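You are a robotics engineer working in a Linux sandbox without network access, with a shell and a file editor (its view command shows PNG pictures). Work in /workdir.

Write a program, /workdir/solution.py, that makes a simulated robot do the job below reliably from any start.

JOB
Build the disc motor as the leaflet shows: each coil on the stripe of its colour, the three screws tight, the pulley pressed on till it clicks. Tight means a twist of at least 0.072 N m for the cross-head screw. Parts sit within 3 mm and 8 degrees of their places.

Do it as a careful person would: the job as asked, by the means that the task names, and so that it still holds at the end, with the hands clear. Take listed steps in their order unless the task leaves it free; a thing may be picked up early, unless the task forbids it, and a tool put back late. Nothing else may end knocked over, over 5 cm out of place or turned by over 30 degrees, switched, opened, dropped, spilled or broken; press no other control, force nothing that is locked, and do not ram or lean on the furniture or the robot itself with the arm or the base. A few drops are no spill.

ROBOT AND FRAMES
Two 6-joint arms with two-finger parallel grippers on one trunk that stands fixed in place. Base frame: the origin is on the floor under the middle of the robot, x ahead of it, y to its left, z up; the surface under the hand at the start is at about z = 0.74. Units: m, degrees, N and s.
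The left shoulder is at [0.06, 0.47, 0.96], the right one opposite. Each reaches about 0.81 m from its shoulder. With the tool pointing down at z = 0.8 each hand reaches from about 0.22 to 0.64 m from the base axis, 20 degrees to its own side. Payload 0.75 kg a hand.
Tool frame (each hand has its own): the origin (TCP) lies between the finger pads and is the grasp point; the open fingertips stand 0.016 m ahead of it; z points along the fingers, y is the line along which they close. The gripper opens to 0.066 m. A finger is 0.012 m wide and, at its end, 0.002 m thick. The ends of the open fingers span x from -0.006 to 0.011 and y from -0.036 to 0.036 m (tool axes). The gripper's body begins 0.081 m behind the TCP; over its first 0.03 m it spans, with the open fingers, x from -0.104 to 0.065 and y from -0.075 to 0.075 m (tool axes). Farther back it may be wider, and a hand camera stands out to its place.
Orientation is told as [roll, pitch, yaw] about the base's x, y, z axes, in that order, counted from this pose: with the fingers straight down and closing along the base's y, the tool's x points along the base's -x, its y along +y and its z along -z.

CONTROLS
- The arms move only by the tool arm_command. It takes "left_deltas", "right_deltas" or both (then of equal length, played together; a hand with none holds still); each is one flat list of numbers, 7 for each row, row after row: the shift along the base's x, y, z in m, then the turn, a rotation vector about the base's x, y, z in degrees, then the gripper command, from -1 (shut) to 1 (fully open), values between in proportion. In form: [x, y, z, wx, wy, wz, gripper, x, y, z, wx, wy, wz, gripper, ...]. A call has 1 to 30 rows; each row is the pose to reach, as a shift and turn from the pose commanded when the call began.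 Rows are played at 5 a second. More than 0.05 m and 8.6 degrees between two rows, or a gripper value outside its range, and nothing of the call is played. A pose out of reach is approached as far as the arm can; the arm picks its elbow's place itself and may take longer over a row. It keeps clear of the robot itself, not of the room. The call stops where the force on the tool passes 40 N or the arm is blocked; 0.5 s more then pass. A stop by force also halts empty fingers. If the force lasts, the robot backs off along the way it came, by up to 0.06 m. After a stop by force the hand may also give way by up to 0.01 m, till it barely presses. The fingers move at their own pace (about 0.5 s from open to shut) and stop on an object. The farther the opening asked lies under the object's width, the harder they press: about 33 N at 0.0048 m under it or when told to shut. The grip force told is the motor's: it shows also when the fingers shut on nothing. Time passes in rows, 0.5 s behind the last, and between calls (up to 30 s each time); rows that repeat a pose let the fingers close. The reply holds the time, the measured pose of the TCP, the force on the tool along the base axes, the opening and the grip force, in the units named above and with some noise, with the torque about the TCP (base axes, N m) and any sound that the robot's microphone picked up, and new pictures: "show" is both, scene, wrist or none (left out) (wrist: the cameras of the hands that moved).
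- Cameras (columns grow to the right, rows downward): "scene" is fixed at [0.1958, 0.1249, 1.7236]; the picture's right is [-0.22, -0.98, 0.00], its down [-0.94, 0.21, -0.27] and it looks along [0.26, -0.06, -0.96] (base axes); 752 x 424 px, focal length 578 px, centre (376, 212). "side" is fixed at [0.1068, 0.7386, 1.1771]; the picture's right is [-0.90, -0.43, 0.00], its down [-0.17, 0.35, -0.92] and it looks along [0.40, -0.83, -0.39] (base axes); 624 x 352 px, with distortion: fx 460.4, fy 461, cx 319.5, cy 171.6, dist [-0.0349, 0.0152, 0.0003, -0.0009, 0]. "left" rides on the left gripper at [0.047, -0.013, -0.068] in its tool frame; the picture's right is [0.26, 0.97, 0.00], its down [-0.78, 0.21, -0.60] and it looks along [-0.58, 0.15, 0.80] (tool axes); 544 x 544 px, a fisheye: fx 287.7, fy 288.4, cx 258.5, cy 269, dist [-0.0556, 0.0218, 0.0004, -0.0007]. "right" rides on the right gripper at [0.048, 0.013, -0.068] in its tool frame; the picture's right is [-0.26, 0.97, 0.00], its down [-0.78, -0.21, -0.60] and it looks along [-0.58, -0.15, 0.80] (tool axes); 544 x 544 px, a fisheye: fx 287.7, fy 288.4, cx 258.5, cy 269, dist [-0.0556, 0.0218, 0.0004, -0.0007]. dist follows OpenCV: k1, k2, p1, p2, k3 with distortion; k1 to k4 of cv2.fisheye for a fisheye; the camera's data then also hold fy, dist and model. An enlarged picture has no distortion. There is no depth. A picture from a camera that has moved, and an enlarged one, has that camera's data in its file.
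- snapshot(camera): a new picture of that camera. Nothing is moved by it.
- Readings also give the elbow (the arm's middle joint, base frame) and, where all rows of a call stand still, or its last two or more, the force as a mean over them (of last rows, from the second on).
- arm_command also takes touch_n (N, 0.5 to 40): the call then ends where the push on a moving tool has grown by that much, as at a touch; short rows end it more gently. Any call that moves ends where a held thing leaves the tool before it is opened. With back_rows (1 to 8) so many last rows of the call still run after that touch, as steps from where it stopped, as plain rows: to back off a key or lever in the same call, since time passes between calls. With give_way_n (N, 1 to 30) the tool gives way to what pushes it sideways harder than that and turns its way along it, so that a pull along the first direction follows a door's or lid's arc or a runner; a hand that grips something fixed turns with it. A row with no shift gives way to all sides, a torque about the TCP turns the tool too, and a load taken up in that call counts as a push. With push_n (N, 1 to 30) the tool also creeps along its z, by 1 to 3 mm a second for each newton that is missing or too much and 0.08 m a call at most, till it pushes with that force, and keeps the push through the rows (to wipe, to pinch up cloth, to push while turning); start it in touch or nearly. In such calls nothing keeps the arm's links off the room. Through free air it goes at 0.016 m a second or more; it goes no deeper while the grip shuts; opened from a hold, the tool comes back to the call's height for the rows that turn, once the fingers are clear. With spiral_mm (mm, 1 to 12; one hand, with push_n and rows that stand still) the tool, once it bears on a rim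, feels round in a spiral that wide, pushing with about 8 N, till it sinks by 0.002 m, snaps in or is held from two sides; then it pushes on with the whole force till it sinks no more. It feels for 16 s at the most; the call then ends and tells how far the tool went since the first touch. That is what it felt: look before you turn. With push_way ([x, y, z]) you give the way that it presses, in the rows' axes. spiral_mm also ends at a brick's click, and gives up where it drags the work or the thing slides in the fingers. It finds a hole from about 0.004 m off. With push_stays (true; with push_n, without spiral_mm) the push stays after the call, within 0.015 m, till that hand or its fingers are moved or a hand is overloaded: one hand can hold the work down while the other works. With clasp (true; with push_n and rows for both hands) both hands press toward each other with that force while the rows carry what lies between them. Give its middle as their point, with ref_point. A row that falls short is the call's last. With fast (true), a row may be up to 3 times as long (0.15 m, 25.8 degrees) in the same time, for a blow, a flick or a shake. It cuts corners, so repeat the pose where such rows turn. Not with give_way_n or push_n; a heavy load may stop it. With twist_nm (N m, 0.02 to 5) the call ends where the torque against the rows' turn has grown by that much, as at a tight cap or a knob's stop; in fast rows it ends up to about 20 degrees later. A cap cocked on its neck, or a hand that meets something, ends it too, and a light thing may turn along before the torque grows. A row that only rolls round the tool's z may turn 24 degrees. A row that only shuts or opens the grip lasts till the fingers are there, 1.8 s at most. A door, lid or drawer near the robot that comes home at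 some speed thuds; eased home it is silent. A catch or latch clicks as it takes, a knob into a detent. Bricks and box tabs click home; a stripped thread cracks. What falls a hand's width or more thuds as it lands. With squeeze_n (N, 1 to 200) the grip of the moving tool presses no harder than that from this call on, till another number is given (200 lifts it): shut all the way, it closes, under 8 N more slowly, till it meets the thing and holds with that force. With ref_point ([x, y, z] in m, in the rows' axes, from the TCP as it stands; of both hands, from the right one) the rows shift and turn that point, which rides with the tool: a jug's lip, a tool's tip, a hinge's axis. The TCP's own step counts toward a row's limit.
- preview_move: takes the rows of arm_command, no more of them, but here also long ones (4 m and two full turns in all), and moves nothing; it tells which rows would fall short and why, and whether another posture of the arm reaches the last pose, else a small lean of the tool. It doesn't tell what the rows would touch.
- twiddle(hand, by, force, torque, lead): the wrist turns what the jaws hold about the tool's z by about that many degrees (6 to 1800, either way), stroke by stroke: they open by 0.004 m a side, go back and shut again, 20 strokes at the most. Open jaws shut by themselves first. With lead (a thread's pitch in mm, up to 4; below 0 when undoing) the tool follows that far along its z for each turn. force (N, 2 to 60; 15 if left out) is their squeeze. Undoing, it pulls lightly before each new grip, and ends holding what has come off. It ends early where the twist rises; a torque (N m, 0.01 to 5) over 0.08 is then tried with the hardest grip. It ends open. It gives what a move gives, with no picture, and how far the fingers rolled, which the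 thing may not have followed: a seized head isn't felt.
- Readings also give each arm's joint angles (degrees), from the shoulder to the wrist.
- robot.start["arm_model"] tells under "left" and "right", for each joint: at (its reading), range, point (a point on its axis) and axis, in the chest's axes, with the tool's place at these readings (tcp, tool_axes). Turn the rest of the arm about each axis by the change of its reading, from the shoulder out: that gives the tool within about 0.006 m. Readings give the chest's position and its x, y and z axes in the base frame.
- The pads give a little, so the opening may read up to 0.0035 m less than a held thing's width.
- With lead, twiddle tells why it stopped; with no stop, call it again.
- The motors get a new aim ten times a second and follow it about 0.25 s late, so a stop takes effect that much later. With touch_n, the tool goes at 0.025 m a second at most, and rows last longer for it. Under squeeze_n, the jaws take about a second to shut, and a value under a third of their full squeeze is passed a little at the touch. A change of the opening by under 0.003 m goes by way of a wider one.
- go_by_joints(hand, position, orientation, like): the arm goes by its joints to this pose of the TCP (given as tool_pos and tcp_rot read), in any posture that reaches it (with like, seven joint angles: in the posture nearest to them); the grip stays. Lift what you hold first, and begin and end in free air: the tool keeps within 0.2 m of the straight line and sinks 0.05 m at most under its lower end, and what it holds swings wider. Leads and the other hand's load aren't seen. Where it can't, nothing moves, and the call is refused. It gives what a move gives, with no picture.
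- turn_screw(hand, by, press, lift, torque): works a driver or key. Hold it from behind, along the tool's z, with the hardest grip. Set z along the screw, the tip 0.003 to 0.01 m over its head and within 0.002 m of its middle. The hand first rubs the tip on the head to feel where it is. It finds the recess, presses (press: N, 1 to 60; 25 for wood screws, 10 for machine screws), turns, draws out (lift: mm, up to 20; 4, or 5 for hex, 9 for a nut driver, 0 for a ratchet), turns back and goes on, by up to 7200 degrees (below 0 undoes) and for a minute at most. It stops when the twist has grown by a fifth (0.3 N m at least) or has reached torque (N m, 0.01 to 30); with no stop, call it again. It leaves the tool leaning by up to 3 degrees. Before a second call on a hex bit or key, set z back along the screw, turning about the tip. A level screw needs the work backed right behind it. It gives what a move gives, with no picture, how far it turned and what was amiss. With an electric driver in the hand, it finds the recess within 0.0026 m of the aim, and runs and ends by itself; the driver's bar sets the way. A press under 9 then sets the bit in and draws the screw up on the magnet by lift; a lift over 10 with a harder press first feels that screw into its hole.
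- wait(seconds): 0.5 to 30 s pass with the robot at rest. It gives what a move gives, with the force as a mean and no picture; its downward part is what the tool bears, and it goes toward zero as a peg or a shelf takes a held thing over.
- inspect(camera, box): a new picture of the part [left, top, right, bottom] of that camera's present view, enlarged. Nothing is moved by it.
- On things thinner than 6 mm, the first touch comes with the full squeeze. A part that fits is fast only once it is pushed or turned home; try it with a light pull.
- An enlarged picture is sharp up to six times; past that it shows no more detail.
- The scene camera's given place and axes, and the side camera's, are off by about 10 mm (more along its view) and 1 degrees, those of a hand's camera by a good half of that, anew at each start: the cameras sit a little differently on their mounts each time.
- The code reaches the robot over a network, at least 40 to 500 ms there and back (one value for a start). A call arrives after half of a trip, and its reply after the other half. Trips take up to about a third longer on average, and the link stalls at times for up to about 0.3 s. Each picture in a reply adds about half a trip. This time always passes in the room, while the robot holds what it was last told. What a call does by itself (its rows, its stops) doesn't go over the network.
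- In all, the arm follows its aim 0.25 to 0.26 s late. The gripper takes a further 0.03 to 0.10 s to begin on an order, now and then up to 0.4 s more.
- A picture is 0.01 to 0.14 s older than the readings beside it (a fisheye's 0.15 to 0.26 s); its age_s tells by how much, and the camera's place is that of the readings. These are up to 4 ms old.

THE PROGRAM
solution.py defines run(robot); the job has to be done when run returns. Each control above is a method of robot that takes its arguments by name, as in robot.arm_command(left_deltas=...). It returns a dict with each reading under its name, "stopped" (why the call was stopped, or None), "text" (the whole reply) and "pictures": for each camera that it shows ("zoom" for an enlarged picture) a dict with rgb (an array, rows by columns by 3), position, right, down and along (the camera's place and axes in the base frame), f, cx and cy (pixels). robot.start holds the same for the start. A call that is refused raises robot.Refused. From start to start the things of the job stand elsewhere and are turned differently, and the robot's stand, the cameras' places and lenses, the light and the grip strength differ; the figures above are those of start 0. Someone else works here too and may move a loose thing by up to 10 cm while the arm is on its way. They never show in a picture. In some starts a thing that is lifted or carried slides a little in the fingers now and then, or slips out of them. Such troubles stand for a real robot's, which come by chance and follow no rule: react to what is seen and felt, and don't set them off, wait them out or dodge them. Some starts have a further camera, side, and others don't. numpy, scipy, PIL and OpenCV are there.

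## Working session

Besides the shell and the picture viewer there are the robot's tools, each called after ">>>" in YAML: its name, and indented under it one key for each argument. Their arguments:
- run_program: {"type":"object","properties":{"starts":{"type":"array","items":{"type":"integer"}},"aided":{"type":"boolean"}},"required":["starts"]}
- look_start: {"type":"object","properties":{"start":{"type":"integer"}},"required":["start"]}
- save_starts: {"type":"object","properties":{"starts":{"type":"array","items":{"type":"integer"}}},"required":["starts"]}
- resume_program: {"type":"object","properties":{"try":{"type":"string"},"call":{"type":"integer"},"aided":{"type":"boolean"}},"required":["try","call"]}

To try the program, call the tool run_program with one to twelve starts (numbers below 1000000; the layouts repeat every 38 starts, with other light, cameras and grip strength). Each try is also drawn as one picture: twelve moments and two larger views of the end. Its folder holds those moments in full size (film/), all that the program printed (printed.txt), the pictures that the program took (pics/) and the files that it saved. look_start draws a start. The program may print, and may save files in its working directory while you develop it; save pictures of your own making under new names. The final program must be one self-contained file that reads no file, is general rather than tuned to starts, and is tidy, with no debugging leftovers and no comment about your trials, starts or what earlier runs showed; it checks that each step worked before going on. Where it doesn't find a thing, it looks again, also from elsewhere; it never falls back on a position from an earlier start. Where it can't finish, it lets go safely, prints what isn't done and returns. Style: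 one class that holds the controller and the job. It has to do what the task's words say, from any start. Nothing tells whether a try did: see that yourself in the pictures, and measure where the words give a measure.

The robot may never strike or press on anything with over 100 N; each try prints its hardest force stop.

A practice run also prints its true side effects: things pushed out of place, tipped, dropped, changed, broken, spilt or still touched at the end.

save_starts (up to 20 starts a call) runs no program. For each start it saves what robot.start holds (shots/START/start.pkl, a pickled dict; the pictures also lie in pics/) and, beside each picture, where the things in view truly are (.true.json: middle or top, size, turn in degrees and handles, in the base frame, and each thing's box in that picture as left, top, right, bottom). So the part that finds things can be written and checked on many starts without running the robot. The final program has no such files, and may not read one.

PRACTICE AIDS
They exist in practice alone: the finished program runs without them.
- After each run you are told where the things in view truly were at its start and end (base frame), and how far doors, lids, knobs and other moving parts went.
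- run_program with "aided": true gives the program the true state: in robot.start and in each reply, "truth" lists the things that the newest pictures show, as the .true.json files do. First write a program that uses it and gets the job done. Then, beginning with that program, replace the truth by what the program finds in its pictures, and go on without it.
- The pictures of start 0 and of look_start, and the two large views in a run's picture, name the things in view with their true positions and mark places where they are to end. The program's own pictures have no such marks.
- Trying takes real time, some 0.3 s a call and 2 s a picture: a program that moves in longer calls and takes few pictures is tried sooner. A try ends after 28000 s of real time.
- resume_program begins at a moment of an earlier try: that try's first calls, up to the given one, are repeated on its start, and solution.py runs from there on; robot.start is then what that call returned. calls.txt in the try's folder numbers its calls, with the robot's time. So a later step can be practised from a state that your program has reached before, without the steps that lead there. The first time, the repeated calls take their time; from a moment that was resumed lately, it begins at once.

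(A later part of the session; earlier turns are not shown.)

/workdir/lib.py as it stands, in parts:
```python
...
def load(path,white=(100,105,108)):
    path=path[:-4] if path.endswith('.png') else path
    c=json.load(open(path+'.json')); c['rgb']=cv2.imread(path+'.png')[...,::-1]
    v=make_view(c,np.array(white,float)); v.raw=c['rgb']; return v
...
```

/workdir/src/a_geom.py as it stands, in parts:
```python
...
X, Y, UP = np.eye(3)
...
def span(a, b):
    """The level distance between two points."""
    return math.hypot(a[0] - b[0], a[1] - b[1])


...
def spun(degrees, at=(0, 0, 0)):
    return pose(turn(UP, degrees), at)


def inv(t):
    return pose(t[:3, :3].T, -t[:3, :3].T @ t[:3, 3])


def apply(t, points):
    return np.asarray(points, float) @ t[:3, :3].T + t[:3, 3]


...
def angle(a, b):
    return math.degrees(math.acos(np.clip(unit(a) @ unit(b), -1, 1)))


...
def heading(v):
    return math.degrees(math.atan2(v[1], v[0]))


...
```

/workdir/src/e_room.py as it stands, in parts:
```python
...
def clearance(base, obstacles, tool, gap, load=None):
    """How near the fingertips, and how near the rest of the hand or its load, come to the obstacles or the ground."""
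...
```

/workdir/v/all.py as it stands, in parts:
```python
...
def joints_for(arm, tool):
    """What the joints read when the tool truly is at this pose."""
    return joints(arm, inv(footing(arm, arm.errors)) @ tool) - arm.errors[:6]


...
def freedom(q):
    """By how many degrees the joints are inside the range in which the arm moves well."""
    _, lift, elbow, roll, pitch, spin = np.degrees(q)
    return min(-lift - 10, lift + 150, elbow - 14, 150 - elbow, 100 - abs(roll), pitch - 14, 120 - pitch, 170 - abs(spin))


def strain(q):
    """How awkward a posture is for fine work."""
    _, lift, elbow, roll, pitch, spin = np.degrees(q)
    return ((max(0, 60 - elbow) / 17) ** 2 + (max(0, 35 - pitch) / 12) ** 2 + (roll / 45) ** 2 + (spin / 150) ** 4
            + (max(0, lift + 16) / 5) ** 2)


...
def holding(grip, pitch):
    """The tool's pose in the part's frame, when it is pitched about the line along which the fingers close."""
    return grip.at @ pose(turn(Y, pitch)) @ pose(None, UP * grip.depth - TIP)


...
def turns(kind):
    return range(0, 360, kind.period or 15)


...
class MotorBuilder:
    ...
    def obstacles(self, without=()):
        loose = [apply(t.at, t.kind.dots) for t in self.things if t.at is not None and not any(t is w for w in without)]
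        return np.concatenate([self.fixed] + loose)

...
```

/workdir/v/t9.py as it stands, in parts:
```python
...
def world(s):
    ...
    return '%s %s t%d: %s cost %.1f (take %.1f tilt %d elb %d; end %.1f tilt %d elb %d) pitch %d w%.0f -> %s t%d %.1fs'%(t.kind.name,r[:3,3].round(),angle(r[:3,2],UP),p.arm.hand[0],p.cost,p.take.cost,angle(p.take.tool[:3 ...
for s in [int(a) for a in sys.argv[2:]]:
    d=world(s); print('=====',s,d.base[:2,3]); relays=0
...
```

```bash
cd /workdir && ls shots && (timeout 550 python3 v/t9.py 9 0 2 3 4 5 6 7 8 9 10 11 12 > v/o1.txt 2>&1 &) ; sleep 3; timeout 540 python3 v/t9.py 9 13 14 15 16 17 18 19 20 21 23 24 25 > v/o2.txt 2>&1; sleep 10; cat v/o1.txt v/o2.txt | cut -c1-175
```

```text
0
1
10
11
12
13
14
15
16
17
18
19
2
20
21
22
23
24
25
3
4
5
6
7
8
9
===== 0 [480. -70.]
red coil [ 70. 383.   0.] t0: l cost 5.7 (take 0.0 tilt 4 elb 68; end 2.7 tilt 9 elb 59) pitch 4 w24 -> [ 95. 320.   1.] t4 0.9s
red coil [ 95. 320.   0.] t0: l cost 9.5 (take 0.4 tilt 20 elb 59; end 7.3 tilt 19 elb 28) pitch 19 w28 -> red coil at 90 degrees t0 0.2s
red coil [120. 105.   6.] t26 NO PLAN
yellow coil [119. -37.   6.] t28: r cost 8.4 (take 1.5 tilt 32 elb 40; end 2.1 tilt 35 elb 59) pitch 50 w26 -> [  75. -260.   12.] t14 0.7s
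===== 2 [ 480. -170.]
yellow coil [ 98. 319.   0.] t0: l cost 6.0 (take 0.3 tilt 19 elb 52; end 2.4 tilt 24 elb 55) pitch 19 w24 -> [-25. 160.  10.] t4 0.7s
blue coil [-37. 379.   0.] t0: l cost 5.8 (take 0.1 tilt 9 elb 86; end 2.7 tilt 19 elb 48) pitch 9 w24 -> [-25. 160.  11.] t9 0.8s
red coil [ 18. 299.   0.] t0: l cost 5.7 (take 0.2 tilt 14 elb 58; end 2.4 tilt 14 elb 52) pitch 14 w24 -> [-85. 160.   9.] t0 0.8s
yellow coil [140. 237.   0.] t0: l cost 9.5 (take 1.6 tilt 35 elb 37; end 2.6 tilt 25 elb 54) pitch 34 w28 -> [-25. 160.  11.] t9 0.6s
===== 3 [ 480. -120.]
red coil [117. 316.   0.] t0: l cost 7.5 (take 0.4 tilt 19 elb 51; end 3.5 tilt 19 elb 53) pitch 19 w26 -> [-85.  80.   9.] t0 0.6s
blue coil [ 62. 295.   6.] t26: l cost 6.2 (take 0.3 tilt 20 elb 64; end 2.5 tilt 9 elb 54) pitch 9 w26 -> [-45. 160.   9.] t0 0.6s
===== 4 [480. -70.]
red coil [ 10. 284.   9.] t0: l cost 6.1 (take 0.1 tilt 0 elb 68; end 3.0 tilt 4 elb 60) pitch 0 w24 -> [ 95. 380.   1.] t4 0.9s
red coil [ 95. 380.   0.] t0: l cost 9.5 (take 0.4 tilt 20 elb 70; end 7.3 tilt 19 elb 28) pitch 19 w28 -> red coil at 90 degrees t0 0.2s
yellow coil [-12. 113.   9.] t0: l cost 6.3 (take 0.5 tilt 14 elb 53; end 2.7 tilt 9 elb 66) pitch 14 w24 -> [ 95. 380.   1.] t4 1.3s
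blue coil [106. 120.   9.] t0: l cost 9.5 (take 1.3 tilt 29 elb 38; end 4.3 tilt 19 elb 67) pitch 29 w26 -> [-85.  80.  11.] t9 0.6s
yellow coil [108. 191.   9.] t0: l cost 7.8 (take 0.5 tilt 25 elb 50; end 3.6 tilt 19 elb 68) pitch 25 w26 -> [-85.  80.  10.] t4 0.7s
blue coil [ 85. 316.   0.] t0: l cost 7.1 (take 0.1 tilt 4 elb 54; end 4.1 tilt 9 elb 55) pitch 4 w24 -> [-85.  80.  10.] t4 0.7s
===== 5 [ 530. -120.]
red coil [ 28. 283.   9.] t0: l cost 6.5 (take 0.2 tilt 14 elb 55; end 2.9 tilt 14 elb 59) pitch 14 w26 -> [-85. 160.   9.] t0 0.7s
yellow coil [122. -15.   5.] t31 NO PLAN
red coil [118. 288.   6.] t28: l cost 11.0 (take 1.2 tilt 27 elb 39; end 4.7 tilt 30 elb 69) pitch 54 w26 -> [-85. 160.  13.] t24 0.6s
red coil [-85. 160.   9.] t0: r cost 11.1 (take 1.2 tilt 19 elb 35; end 9.6 tilt 19 elb 45) pitch 19 w24 -> red coil at 90 degrees t0 0.3s
yellow coil [119.  42.   6.] t27 NO PLAN
rotor [-93. 306.  22.] t0: l cost 12.6 (take 2.5 tilt 55 elb 60; end 8.2 tilt 54 elb 29) pitch 54 w8 -> rotor t0 0.6s
sleeve [  6. 166.   6.] t0: l cost 6.1 (take 1.6 tilt 19 elb 40; end 1.3 tilt 14 elb 77) pitch 19 w18 -> [-145.  180.    7.] t4 1.5s
===== 6 [ 480. -170.]
yellow coil [120. 284.   5.] t30: l cost 11.1 (take 1.9 tilt 23 elb 30; end 4.1 tilt 34 elb 65) pitch 54 w26 -> [-45. 180.  13.] t19 0.7s
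red coil [-56. 338.   0.] t0: l cost 5.5 (take 0.1 tilt 9 elb 86; end 2.4 tilt 14 elb 52) pitch 9 w24 -> [-45. 180.  10.] t4 0.7s
yellow coil [ 99. 241.   9.] t0: l cost 7.0 (take 1.0 tilt 29 elb 45; end 2.5 tilt 19 elb 58) pitch 29 w24 -> [-45. 180.  11.] t9 0.6s
blue coil [118. 134.   6.] t28: r cost 11.2 (take 2.1 tilt 33 elb 32; end 2.3 tilt 40 elb 57) pitch 59 w28 -> [  35. -380.    4.] t19 0.6s
===== 7 [ 480. -170.]
red coil [ 76. 318.   0.] t0: l cost 6.8 (take 0.3 tilt 14 elb 51; end 3.1 tilt 9 elb 61) pitch 14 w26 -> [-145.  160.   10.] t4 0.7s
yellow coil [-11. 314.   0.] t0: l cost 6.1 (take 0.0 tilt 4 elb 66; end 3.1 tilt 4 elb 54) pitch 4 w24 -> [-145.  160.    9.] t0 0.7s
===== 8 [480. -70.]
red coil [135. -51.   4.] t90: r cost 27.3 (take 7.4 tilt 29 elb 33; end 14.0 tilt 25 elb 49) pitch 119 w26 -> [  55. -380.    4.] t95 0.8s
red coil [  55. -380.    3.] t90: r cost 10.6 (take 0.6 tilt 14 elb 92; end 4.1 tilt 45 elb 56) pitch 75 w26 -> [  35. -340.    5.] t30 0.9s
yellow coil [119. 126.   6.] t27: l cost 11.7 (take 2.4 tilt 32 elb 32; end 4.0 tilt 45 elb 58) pitch 59 w24 -> [-145.  180.   12.] t14 0.6s
red coil [118. 324.   0.] t0: l cost 5.4 (take 0.3 tilt 9 elb 48; end 2.1 tilt 9 elb 92) pitch 9 w24 -> [-145.  180.    9.] t0 0.9s
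yellow coil [173. 253.   0.] t0: l cost 7.3 (take 1.1 tilt 29 elb 42; end 2.6 tilt 14 elb 93) pitch 29 w24 -> [-145.  180.   12.] t14 0.6s
blue coil [ 49. 229.   9.] t0: l cost 5.8 (take 0.5 tilt 0 elb 43; end 2.0 tilt 0 elb 82) pitch 0 w26 -> [-145.  180.    9.] t0 0.8s
===== 9 [480.  30.]
===== 10 [ 480. -170.]
red coil [-54. 307.   0.] t0: l cost 5.3 (take 0.0 tilt 4 elb 73; end 2.3 tilt 4 elb 54) pitch 4 w24 -> [-145.  160.    9.] t0 0.7s
red coil [125.  61.   4.] t21: r cost 8.7 (take 2.4 tilt 26 elb 34; end 0.8 tilt 30 elb 55) pitch 40 w28 -> [  35. -380.    2.] t9 0.9s
rotor [ 30. 333.  22.] t0 NO PLAN
===== 11 [480. -70.]
red coil [ 10. 218.   9.] t0: l cost 5.5 (take 0.0 tilt 4 elb 59; end 2.5 tilt 4 elb 87) pitch 4 w24 -> [-145.  180.    9.] t0 1.0s
yellow coil [ 70. 207.   9.] t0: l cost 7.5 (take 1.4 tilt 19 elb 59; end 2.8 tilt 14 elb 72) pitch 19 w24 -> [ 95. 380.   1.] t4 1.2s
red coil [103. 317.   0.] t0: l cost 6.4 (take 0.3 tilt 9 elb 48; end 3.0 tilt 9 elb 92) pitch 9 w24 -> [-145.  180.    9.] t0 0.7s
yellow coil [146. 285.   0.] t0: l cost 6.6 (take 0.6 tilt 19 elb 45; end 2.7 tilt 9 elb 91) pitch 19 w24 -> [-145.  180.   11.] t9 0.6s
blue coil [119. -51.   6.] t27: r cost 8.3 (take 1.2 tilt 20 elb 36; end 2.5 tilt 24 elb 69) pitch 45 w26 -> [  75. -120.   13.] t19 0.6s
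sleeve [-180. -173.    0.] t90: r cost 10.1 (take 2.9 tilt 35 elb 129; end 2.3 tilt 35 elb 59) pitch 54 w18 -> [  75. -260.    9.] t20 5.6s
screw [123.  44.   1.] t0 NO PLAN
===== 12 [480. -70.]
blue coil [119.  76.   6.] t37 NO PLAN
red coil [113. 347.   0.] t0: l cost 6.0 (take 0.1 tilt 9 elb 55; end 2.9 tilt 9 elb 66) pitch 9 w24 -> [ 95. 380.   0.] t0 0.8s
red coil [ 95. 380.   0.] t0: l cost 9.8 (take 0.4 tilt 19 elb 70; end 7.7 tilt 19 elb 28) pitch 19 w28 -> red coil at 90 degrees t0 0.2s
yellow coil [-139.  310.    0.] t0: l cost 6.5 (take 0.1 tilt 4 elb 109; end 3.4 tilt 9 elb 55) pitch 4 w24 -> [-85.  80.  10.] t4 0.8s
===== 13 [480. -70.]
red coil [ 72. 216.   9.] t0: l cost 6.4 (take 0.4 tilt 14 elb 52; end 2.9 tilt 9 elb 64) pitch 14 w24 -> [ 95. 360.   1.] t4 0.9s
red coil [ 95. 360.   0.] t0: l cost 9.5 (take 0.4 tilt 19 elb 68; end 7.3 tilt 19 elb 28) pitch 19 w28 -> red coil at 90 degrees t0 0.2s
yellow coil [-35. 304.   0.] t0: l cost 5.8 (take 0.0 tilt 0 elb 83; end 2.5 tilt 4 elb 58) pitch 0 w26 -> [ 95. 360.   1.] t4 1.1s
yellow coil [ 97. 281.   9.] t0: l cost 4.9 (take 0.2 tilt 9 elb 51; end 1.7 tilt 9 elb 92) pitch 9 w24 -> [-145.  180.    9.] t0 0.7s
===== 14 [480. -70.]
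red coil [ 92. 182.   9.] t0: l cost 6.9 (take 0.6 tilt 19 elb 44; end 2.8 tilt 14 elb 65) pitch 19 w26 -> [ 95. 320.   1.] t4 0.8s
red coil [ 95. 320.   0.] t0: l cost 9.4 (take 0.3 tilt 19 elb 67; end 7.3 tilt 19 elb 28) pitch 19 w28 -> red coil at 90 degrees t0 0.2s
yellow coil [108.   7.   9.] t0 NO PLAN
red coil [-100.  319.    0.] t0: l cost 6.4 (take 0.0 tilt 4 elb 103; end 3.3 tilt 9 elb 55) pitch 4 w24 -> [-85.  80.  10.] t4 0.7s
yellow coil [242. 241.   0.] t0 NO PLAN
blue coil [ 23. 264.   9.] t0: l cost 7.1 (take 0.0 tilt 4 elb 66; end 4.1 tilt 9 elb 55) pitch 4 w24 -> [-85.  80.  10.] t4 0.7s
===== 15 [480. -70.]
red coil [128. 217.   0.] t0: l cost 7.7 (take 0.9 tilt 25 elb 43; end 3.2 tilt 14 elb 72) pitch 24 w26 -> [ 95. 380.   2.] t9 0.7s
red coil [ 95. 380.   0.] t0: l cost 9.5 (take 0.4 tilt 19 elb 71; end 7.3 tilt 19 elb 28) pitch 19 w28 -> red coil at 90 degrees t0 0.2s
yellow coil [  1. 155.   9.] t0: l cost 5.7 (take 0.1 tilt 9 elb 54; end 2.6 tilt 9 elb 66) pitch 9 w24 -> [ 95. 380.   0.] t0 1.3s
red coil [ 78. 315.   0.] t0: l cost 6.4 (take 0.0 tilt 4 elb 57; end 3.3 tilt 9 elb 55) pitch 4 w24 -> [-85.  80.  10.] t4 0.7s
yellow coil [ 11. 356.   0.] t0: l cost 6.1 (take 0.0 tilt 0 elb 77; end 3.1 tilt 0 elb 65) pitch 0 w24 -> [-85. 160.   9.] t0 0.8s
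blue coil [106.  75.   9.] t0: l cost 12.0 (take 2.4 tilt 39 elb 36; end 4.0 tilt 25 elb 57) pitch 39 w28 -> [-85. 160.  12.] t14 0.7s
===== 16 [ 430. -170.]
red coil [ 73. 336.   0.] t0: l cost 5.1 (take 0.1 tilt 9 elb 67; end 2.0 tilt 14 elb 53) pitch 9 w24 -> [-25. 160.  10.] t4 0.7s
red coil [109. 231.   9.] t0: l cost 6.7 (take 1.3 tilt 25 elb 38; end 2.0 tilt 19 elb 60) pitch 25 w24 -> [-25. 160.  10.] t4 0.7s
yellow coil [  0. 339.   0.] t0: l cost 5.2 (take 0.1 tilt 4 elb 76; end 2.1 tilt 14 elb 54) pitch 4 w24 -> [-25. 160.  11.] t9 0.7s
blue coil [131. 151.   4.] t90: r cost 25.3 (take 7.5 tilt 45 elb 38; end 13.5 tilt 40 elb 52) pitch 135 w24 -> [  35. -380.    5.] t95 0.8s
blue coil [  35. -380.    4.] t89: r cost 9.1 (take 0.2 tilt 9 elb 103; end 3.3 tilt 50 elb 55) pitch 80 w24 -> [  75. -260.   14.] t29 0.9s
===== 17 [480. -70.]
red coil [-107.  315.    0.] t0: l cost 4.6 (take 0.0 tilt 0 elb 100; end 1.6 tilt 0 elb 82) pitch 0 w24 -> [-145.  180.    9.] t0 1.0s
blue coil [200. 239.   0.] t0 NO PLAN
red coil [ 42. 110.   9.] t0: l cost 6.2 (take 0.7 tilt 19 elb 43; end 2.3 tilt 9 elb 91) pitch 19 w24 -> [-145.  180.   11.] t9 0.7s
yellow coil [109. 337.   0.] t0: l cost 4.9 (take 0.2 tilt 4 elb 48; end 1.6 tilt 4 elb 87) pitch 4 w24 -> [-145.  180.    9.] t0 0.7s
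blue coil [ 29. 235.   9.] t0: l cost 4.6 (take 0.0 tilt 4 elb 58; end 1.6 tilt 4 elb 87) pitch 4 w24 -> [-145.  180.    9.] t0 0.7s
===== 18 [480. -70.]
yellow coil [ -2. 293.   6.] t32: l cost 6.4 (take 0.4 tilt 18 elb 87; end 2.6 tilt 9 elb 66) pitch 14 w26 -> [ 95. 380.   1.] t4 0.9s
red coil [-10. 131.   9.] t0: l cost 6.8 (take 0.9 tilt 4 elb 37; end 2.9 tilt 4 elb 60) pitch 4 w24 -> [ 95. 380.   0.] t0 1.5s
red coil [ 95. 380.   0.] t0: l cost 9.8 (take 0.4 tilt 19 elb 70; end 7.7 tilt 19 elb 28) pitch 19 w28 -> red coil at 90 degrees t0 0.2s
yellow coil [ 77. 311.   4.] t90: l cost 11.3 (take 2.1 tilt 45 elb 66; end 4.6 tilt 29 elb 55) pitch 45 w26 -> [-85.  80.  12.] t14 0.8s
blue coil [120.  20.   6.] t27 NO PLAN
===== 19 [ 480. -120.]
red coil [ -1. 158.   9.] t0: l cost 6.2 (take 0.4 tilt 14 elb 48; end 2.4 tilt 9 elb 64) pitch 14 w26 -> [-85. 160.  10.] t4 1.2s
yellow coil [ 88. 211.   9.] t0: l cost 7.3 (take 1.0 tilt 25 elb 41; end 2.6 tilt 14 elb 70) pitch 25 w26 -> [-85. 160.  11.] t9 0.7s
yellow coil [103. 312.   4.] t90 NO PLAN
blue coil [ 26. 244.   9.] t0: l cost 4.4 (take 0.2 tilt 9 elb 51; end 0.9 tilt 9 elb 80) pitch 9 w26 -> [-145.  180.    9.] t0 0.9s
===== 20 [480. -70.]
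red coil [ 87. 324.   0.] t0: l cost 6.0 (take 0.2 tilt 4 elb 50; end 2.8 tilt 4 elb 57) pitch 4 w24 -> [ 95. 360.   0.] t0 0.9s
red coil [ 95. 360.   0.] t0: l cost 9.5 (take 0.4 tilt 19 elb 68; end 7.3 tilt 19 elb 28) pitch 19 w28 -> red coil at 90 degrees t0 0.2s
blue coil [107.  82.   9.] t0: l cost 12.2 (take 1.9 tilt 39 elb 38; end 4.8 tilt 25 elb 70) pitch 39 w28 -> [-85.  80.  12.] t14 0.6s
yellow coil [-72. 310.   0.] t0: l cost 6.8 (take 0.0 tilt 4 elb 95; end 3.4 tilt 9 elb 55) pitch 4 w26 -> [-85.  80.  10.] t4 0.9s
blue coil [135. 188.   4.] t90: l cost 21.8 (take 1.4 tilt 30 elb 42; end 15.1 tilt 24 elb 55) pitch 120 w24 -> [-85.  80.  14.] t95 0.8s
blue coil [-85.  80.  13.] t90: r cost 8.5 (take 1.4 tilt 30 elb 76; end 1.9 tilt 45 elb 55) pitch 59 w24 -> [  35. -340.    3.] t14 1.2s
sleeve [120.  25.   1.] t38 NO PLAN
===== 21 [ 480. -120.]
red coil [106. 197.   9.] t0: l cost 7.5 (take 0.9 tilt 29 elb 44; end 2.7 tilt 19 elb 75) pitch 29 w26 -> [-85. 160.  11.] t9 0.6s
yellow coil [ -1. 211.   9.] t0: l cost 5.8 (take 0.1 tilt 9 elb 55; end 2.3 tilt 9 elb 64) pitch 9 w26 -> [-85. 160.   9.] t0 0.9s
yellow coil [137. -80.   4.] t90: r cost 18.3 (take 1.0 tilt 14 elb 44; end 11.4 tilt 14 elb 53) pitch 105 w26 -> [  55. -320.    3.] t90 0.7s
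yellow coil [  55. -320.    3.] t90: r cost 9.6 (take 0.6 tilt 14 elb 93; end 3.1 tilt 45 elb 55) pitch 75 w26 -> [  -5. -380.    5.] t29 0.9s
blue coil [ 45. 346.   0.] t0: l cost 3.8 (take 0.0 tilt 0 elb 58; end 0.8 tilt 0 elb 69) pitch 0 w24 -> [-145.  180.    9.] t0 0.7s
pulley [116.  36.   6.] t32 NO PLAN
===== 23 [ 480. -170.]
red coil [ 57. 308.   4.] t90: l cost 9.0 (take 2.1 tilt 45 elb 64; end 2.6 tilt 29 elb 62) pitch 45 w24 -> [-145.  180.   12.] t14 0.7s
yellow coil [ 14. 318.   0.] t0: l cost 4.4 (take 0.0 tilt 4 elb 58; end 1.4 tilt 4 elb 61) pitch 4 w24 -> [-145.  180.    9.] t0 0.7s
blue coil [179. 296.   0.] t0: l cost 8.6 (take 1.9 tilt 39 elb 39; end 2.5 tilt 19 elb 77) pitch 39 w26 -> [-145.  180.   13.] t19 0.6s
===== 24 [ 480. -170.]
red coil [ 83. 335.   0.] t0: l cost 7.6 (take 0.3 tilt 19 elb 58; end 4.1 tilt 29 elb 47) pitch 19 w24 -> [-85.  80.  11.] t9 1.4s
yellow coil [119. 280.   6.] t27: l cost 10.3 (take 1.5 tilt 24 elb 34; end 4.2 tilt 29 elb 46) pitch 45 w26 -> [-85.  80.  12.] t14 0.7s
red coil [-100.  312.    0.] t0: l cost 7.5 (take 0.1 tilt 9 elb 90; end 4.4 tilt 25 elb 42) pitch 9 w24 -> [-85.  80.  12.] t14 2.0s
yellow coil [119. 117.   6.] t27: r cost 9.0 (take 1.9 tilt 30 elb 32; end 1.9 tilt 40 elb 57) pitch 54 w26 -> [  35. -380.    3.] t14 0.7s
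blue coil [ -1. 294.   6.] t29: l cost 8.0 (take 0.2 tilt 16 elb 74; end 4.2 tilt 29 elb 47) pitch 19 w26 -> [-85.  80.  11.] t9 2.1s
===== 25 [480. -70.]
red coil [ 95. 199.   9.] t0: l cost 7.1 (take 0.6 tilt 19 elb 46; end 3.0 tilt 14 elb 72) pitch 19 w26 -> [ 95. 380.   1.] t4 0.9s
red coil [ 95. 380.   0.] t0: l cost 9.5 (take 0.4 tilt 19 elb 71; end 7.3 tilt 19 elb 28) pitch 19 w28 -> red coil at 90 degrees t0 0.2s
yellow coil [120. 317.   0.] t0: l cost 5.9 (take 0.3 tilt 14 elb 50; end 2.4 tilt 9 elb 61) pitch 14 w24 -> [ 95. 340.   1.] t4 0.8s
red coil [106.  22.   9.] t0: r cost 10.5 (take 5.9 tilt 34 elb 41; end 0.9 tilt 19 elb 81) pitch 34 w24 -> [  75. -260.   12.] t14 0.9s
```

View /workdir/start0/pics/000_scene.png

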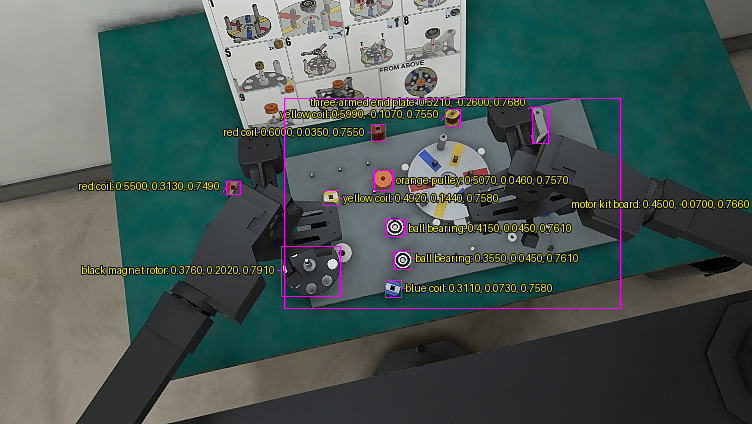

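```bash
cd /workdir && cat > v/t10.py <<'EOF'
src=open('/workdir/v/t9.py').read().split('for s in [int')[0]; exec(src)
cases=[(0,(120,105)),(5,(122,-15)),(5,(119,42)),(10,(30,333)),(11,(123,44)),(12,(119,76)),(14,(108,7)),(14,(242,241)),(17,(200,239)),(18,(120,20)),(19,(103,312)),(20,(120,25)),(21,(116,36))]
for s,xy in cases:
    d=world(s); t=min(d.things,key=lambda t:span(apply(inv(d.base),t.at[:3,3]),xy)); k=t.kind; obs=d.obstacles([t])
    print('==',s,k.name,t.at[:3,3].round(),'others',[(u.kind.name[:5],apply(inv(d.base),u.at[:3,3]).round()) for u in d.things if u is not t and span(u.at[:3,3],t.at[:3,3])<70])
    rows=[]
    for arm,grip,pitch in product(d.arms,k.grips,range(-120,121,5)):
        for way in turns(k):
            tool=t.at@spun(way)@holding(grip,pitch)
            if tool[2,2]>-0.2: continue
            q=joints_for(arm,tool)
            if freedom(q)>0:
                c=clearance(d.base,obs,tool,grip.width+8)
                rows.append((min(c[0]+1.5,c[1]-1,4)-strain(q)/20,arm.hand[0],grip.width,int(grip.at[2,3]),pitch,way,round(angle(tool[:3,2],-UP)),round(heading(tool[:3,2])),np.degrees(q).round(),round(strain(q),1),np.round(c,1)))
    rows.sort(key=lambda r:-r[0]); print(len(rows))
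    for r in rows[:4]: print('   ',*r[1:])
EOF
python3 v/t10.py
```

```text
== 0 red coil [600.  35. 755.] others []
38
    l 23.8 8 70 180 43 -10 [-46. -13.  36.  42.  37. 112.] 3.6 [12.7 10. ]
    l 23.8 8 65 180 38 -10 [-45. -11.  30.  31.  43. 123.] 5.1 [12.5 15.2]
    l 23.8 8 -65 0 38 -10 [-44. -10.  27.  30.  44. -56.] 5.6 [11.9  5.2]
    l 23.8 -8 -115 180 38 -10 [-45. -11.  33.  33.  41. 120.] 4.5 [-2.8  7.6]
== 5 yellow coil [ 652. -135.  754.] others [('yello', array([119.,  42.,   6.]))]
8
    r 27.9 8 -55 0 29 48 [ 26. -10.  23.  14.  51.   1.] 6.1 [ 7.3 -2.4]
    r 27.9 8 -60 0 33 44 [ 26. -15.  35.  15.  39.  -2.] 2.3 [ 7.2 -6.2]
    r 27.9 8 -65 0 38 40 [ 27. -18.  43.  17.  29.  -4.] 1.4 [ 7.2 -8. ]
    r 27.9 8 -70 0 42 38 [ 27. -20.  50.  21.  20.  -8.] 2.2 [ 7.2 -9.4]
== 5 yellow coil [649. -78. 755.] others [('yello', array([122., -15.,   5.]))]
9
    r 26 -8 120 0 39 49 [ 30. -10.  30.  21.  35.  -8.] 4.6 [-6.9 -8.4]
    r 26 8 -70 0 48 44 [ 31. -15.  42.  32.  19. -19.] 3.5 [ 0.6 -9.9]
    r 26 8 65 180 43 46 [ 30. -14.  38.  25.  26. 168.] 4.2 [ 0.9 -9.9]
    r 26 8 -65 0 43 46 [ 30. -13.  35.  24.  28. -11.] 3.0 [  0.9 -11.5]
== 10 rotor [510. 163. 771.] others []
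417
    l 7.6 44 -10 330 10 -41 [-34. -38.  63.  -2.  55.   8.] 0.0 [64.  85.1]
    l 7.6 44 -10 345 10 -26 [-35. -38.  63.   2.  55. -10.] 0.0 [62.5 85.6]
    l 7.6 44 -15 330 15 -41 [-34. -41.  70.  -3.  47.   9.] 0.0 [62.  81.4]
    l 7.6 44 -15 345 15 -26 [-35. -41.  70.   3.  47. -11.] 0.0 [63.8 84.6]
== 11 screw [603. -26. 750.] others []
105
    l 9.2 7 -50 210 50 -37 [-44. -11.  35.  18.  17. -22.] 5.4 [12.6  1.8]
    l 9.2 7 -50 195 50 -52 [-40. -11.  34. -29.  20.  36.] 5.5 [12.6  1.6]
    l 9.2 7 -50 195 50 -52 [-40. -10.  33. -28.  20.  35.] 5.9 [11.4  1.6]
    l 9.2 7 -50 210 50 -37 [-44. -11.  34.  18.  17. -22.] 5.7 [11.4  0. ]
== 12 blue coil [599.   6. 755.] others []
16
    l 27.9 8 -70 0 47 -62 [-35. -11.  32. -39.  31.  20.] 4.6 [4.9 4.7]
    l 27.9 8 70 180 47 -62 [ -35.  -12.   35.  -41.   30. -158.] 5.2 [5.5 1.4]
    l 27.9 8 -75 0 51 -58 [-35. -13.  40. -51.  23.  31.] 4.1 [ 5.  -2.6]
    l 27.9 -8 110 0 47 -62 [-36. -11.  37. -43.  28.  24.] 3.9 [-8.8 -9. ]
== 14 yellow coil [588. -63. 758.] others []
43
    r 27.9 8 -35 0 35 -6 [ 45. -12.  28. -33.  55.  66.] 4.9 [6.1 4.5]
    r 27.9 8 -40 0 40 -6 [ 47. -14.  34. -41.  51.  74.] 3.5 [5.4 3.2]
    r 27.9 8 -45 0 45 -6 [ 48. -15.  38. -50.  48.  82.] 3.0 [ 4.7 -1.1]
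    r 26 8 -25 0 25 34 [ 38. -16.  32.  -2.  48.   5.] 2.6 [ 3.8 -3.1]
== 14 yellow coil [722. 171. 749.] others []
0
== 17 blue coil [680. 169. 749.] others []
8
    l 23.8 8 40 180 40 -19 [-28. -18.  47.  14.  23. 160.] 3.1 [-1.2  2.9]
    l 23.8 8 -45 0 45 -19 [-28. -19.  50.  24.  16. -29.] 3.2 [-1.6  7.9]
    l 23.8 8 -40 0 40 -19 [-28. -18.  45.  13.  24. -19.] 1.7 [-2.  10.1]
    l 23.8 8 35 180 35 -19 [-27. -16.  40.   9.  32. 165.] 3.0 [-2.3 10.2]
== 18 blue coil [600. -50. 755.] others []
16
    r 23.8 8 50 180 34 71 [ 31. -10.  26.  28.  50. 163.] 7.2 [ 8.1 -1.8]
    r 23.8 8 -55 0 38 66 [ 32. -13.  33.  32.  41. -22.] 3.3 [ 7.6 -5.4]
    r 23.8 8 55 180 38 66 [ 32. -14.  36.  33.  40. 156.] 3.8 [ 8.1 -7.6]
    r 23.8 8 -60 0 43 62 [ 32. -16.  42.  40.  33. -30.] 2.0 [  7.6 -10.6]
== 19 yellow coil [583. 192. 753.] others []
43
    l 27.9 -8 -75 180 16 63 [-35. -11.  23.  16.  80.  98.] 6.2 [ 2.3 26.4]
    l 27.9 -8 -70 180 21 58 [-36. -11.  26.  21.  78.  95.] 5.2 [ 2.2 25.6]
    l 27.9 8 110 180 21 58 [-35. -10.  23.  21.  79.  97.] 6.4 [ 2.2 24.4]
    l 27.9 -8 -65 180 25 56 [-38. -12.  28.  26.  77.  92.] 4.7 [ 2.1 16.1]
== 20 sleeve [600. -45. 750.] others [('blue ', array([107.,  82.,   9.])), ('screw', array([106.,  -6.,  10.]))]
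75
    r 18 1 70 15 33 14 [  43.  -12.   31.  -22.   44. -130.] 4.4 [-4.7 -2.7]
    r 18 -1 -110 15 33 14 [  43.  -12.   32.  -22.   44. -129.] 4.1 [-5.1 -3.3]
    r 18 1 60 30 28 47 [  37.  -12.   28.    6.   47. -162.] 5.7 [-6.1  4.8]
    r 18 1 65 30 32 42 [  38.  -16.   38.    4.   36. -160.] 3.0 [-6.7  3. ]
== 21 pulley [596. -84. 755.] others []
101
    r 32 6 60 330 31 32 [  36.  -21.   47.   -4.   34. -153.] 1.7 [8.7 6.2]
    r 32 6 60 345 36 53 [ 32. -22.  51.  26.  29. 168.] 2.4 [6.2 6.9]
    r 32 6 55 330 26 35 [  36.  -18.   40.   -0.   43. -158.] 2.6 [8.7 7.8]
    r 32 6 50 330 21 40 [  35.  -14.   30.    2.   53. -160.] 4.5 [8.9 9.6]
```

```bash
cd /workdir && python3 -c "
import pickle
s=pickle.load(open('shots/0/start.pkl','rb'))
import pprint; pprint.pprint(s['arm_model']['right'],width=200); print(s['text'])"; ls runs; ls runs/028_start1
```

```text
{'at': [53.51, 23.48, 0.0, 68.94, 0.04, 88.51, 53.13],
 'axis': [[0.0, 0.0, 1.0], [-0.8039, 0.5947, 0.0], [0.0, 0.0, 0.0], [-0.8039, 0.5947, 0.0], [0.5942, 0.8032, -0.0422], [-0.8039, 0.5947, 0.0008], [-0.0103, -0.0126, -0.9999]],
 'point': [[0.06, -0.47, -0.048], [0.06, -0.47, 0.0], [0.06, -0.47, 0.0], [0.1636, -0.33, 0.2514], [0.2824, -0.1693, 0.243], [0.3418, -0.089, 0.2388], [0.3407, -0.0904, 0.134]],
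 'range': [[-175.0, 175.0], [-104.0, 70.0], [0.0, 0.0], [2.0, 178.0], [-175.0, 175.0], [-105.0, 126.0], [-175.0, 175.0]],
 'slides': [False, False, False, False, False, False, False],
 'tcp': [0.3398, -0.0916, 0.039],
 'tool_axes': [[-0.9999, -0.0057, 0.0096], [-0.0058, 0.9999, -0.0126], [-0.0095, -0.0126, -0.9999]]}
time_s: 0.0
left_tool_pos: [0.3589, 0.2131, 1.0167]
left_tcp_rot: [0.6, 0.6, -0.2]
left_wrist_force: [-1.0, -0.1, 0.0]
left_wrist_torque: [0.02, 0.02, 0.0]
left_finger_gap: 0.0661
left_finger_force: 0.1
left_joint angles: [40.7, 7.7, 0.0, 88.6, 0.0, 84.6, 40.5]
left_elbow: [0.1351, 0.406, 1.2496]
right_tool_pos: [0.3399, -0.0913, 0.9988]
right_tcp_rot: [-0.7, 0.5, 0.4]
right_wrist_force: [0.3, 0.4, 0.5]
right_wrist_torque: [0.0, -0.06, -0.01]
right_finger_gap: 0.0662
right_finger_force: 0.1
right_joint angles: [53.5, 23.5, 0.0, 68.9, 0.0, 88.5, 53.1]
right_elbow: [0.1633, -0.3305, 1.2105]
chest position: [0.0001, -0.0001, 0.96]
chest axes: [[1.0, 0.0004, 0.0], [-0.0004, 1.0, 0.0], [0.0, 0.0, 1.0]]
002_start0
004_start0
005_start0
006_start3
006_start4
006_start5
006_start9
007_start3
007_start9
008_start3
008_start9
009_start3
010_start0
010_start22
010_start5
011_start0
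012_start0
013_start0
013_start5
014_start0
014_start5
015_start0
016_start0
017_start0
018_start0
019_start0
020_start0
021_start0
022_start3
022_start5
022_start9
023_start0
024_start0
025_start0
026_start0
027_start0
028_start1
028_start13
028_start14
028_start16
028_start19
028_start21
028_start22
028_start5
028_start8
028_start9
calls.txt
film
film.png
found.pkl
log.pkl
notes.txt
pic0.pkl
pics
printed.txt
solution.py
state_36.pkl
```

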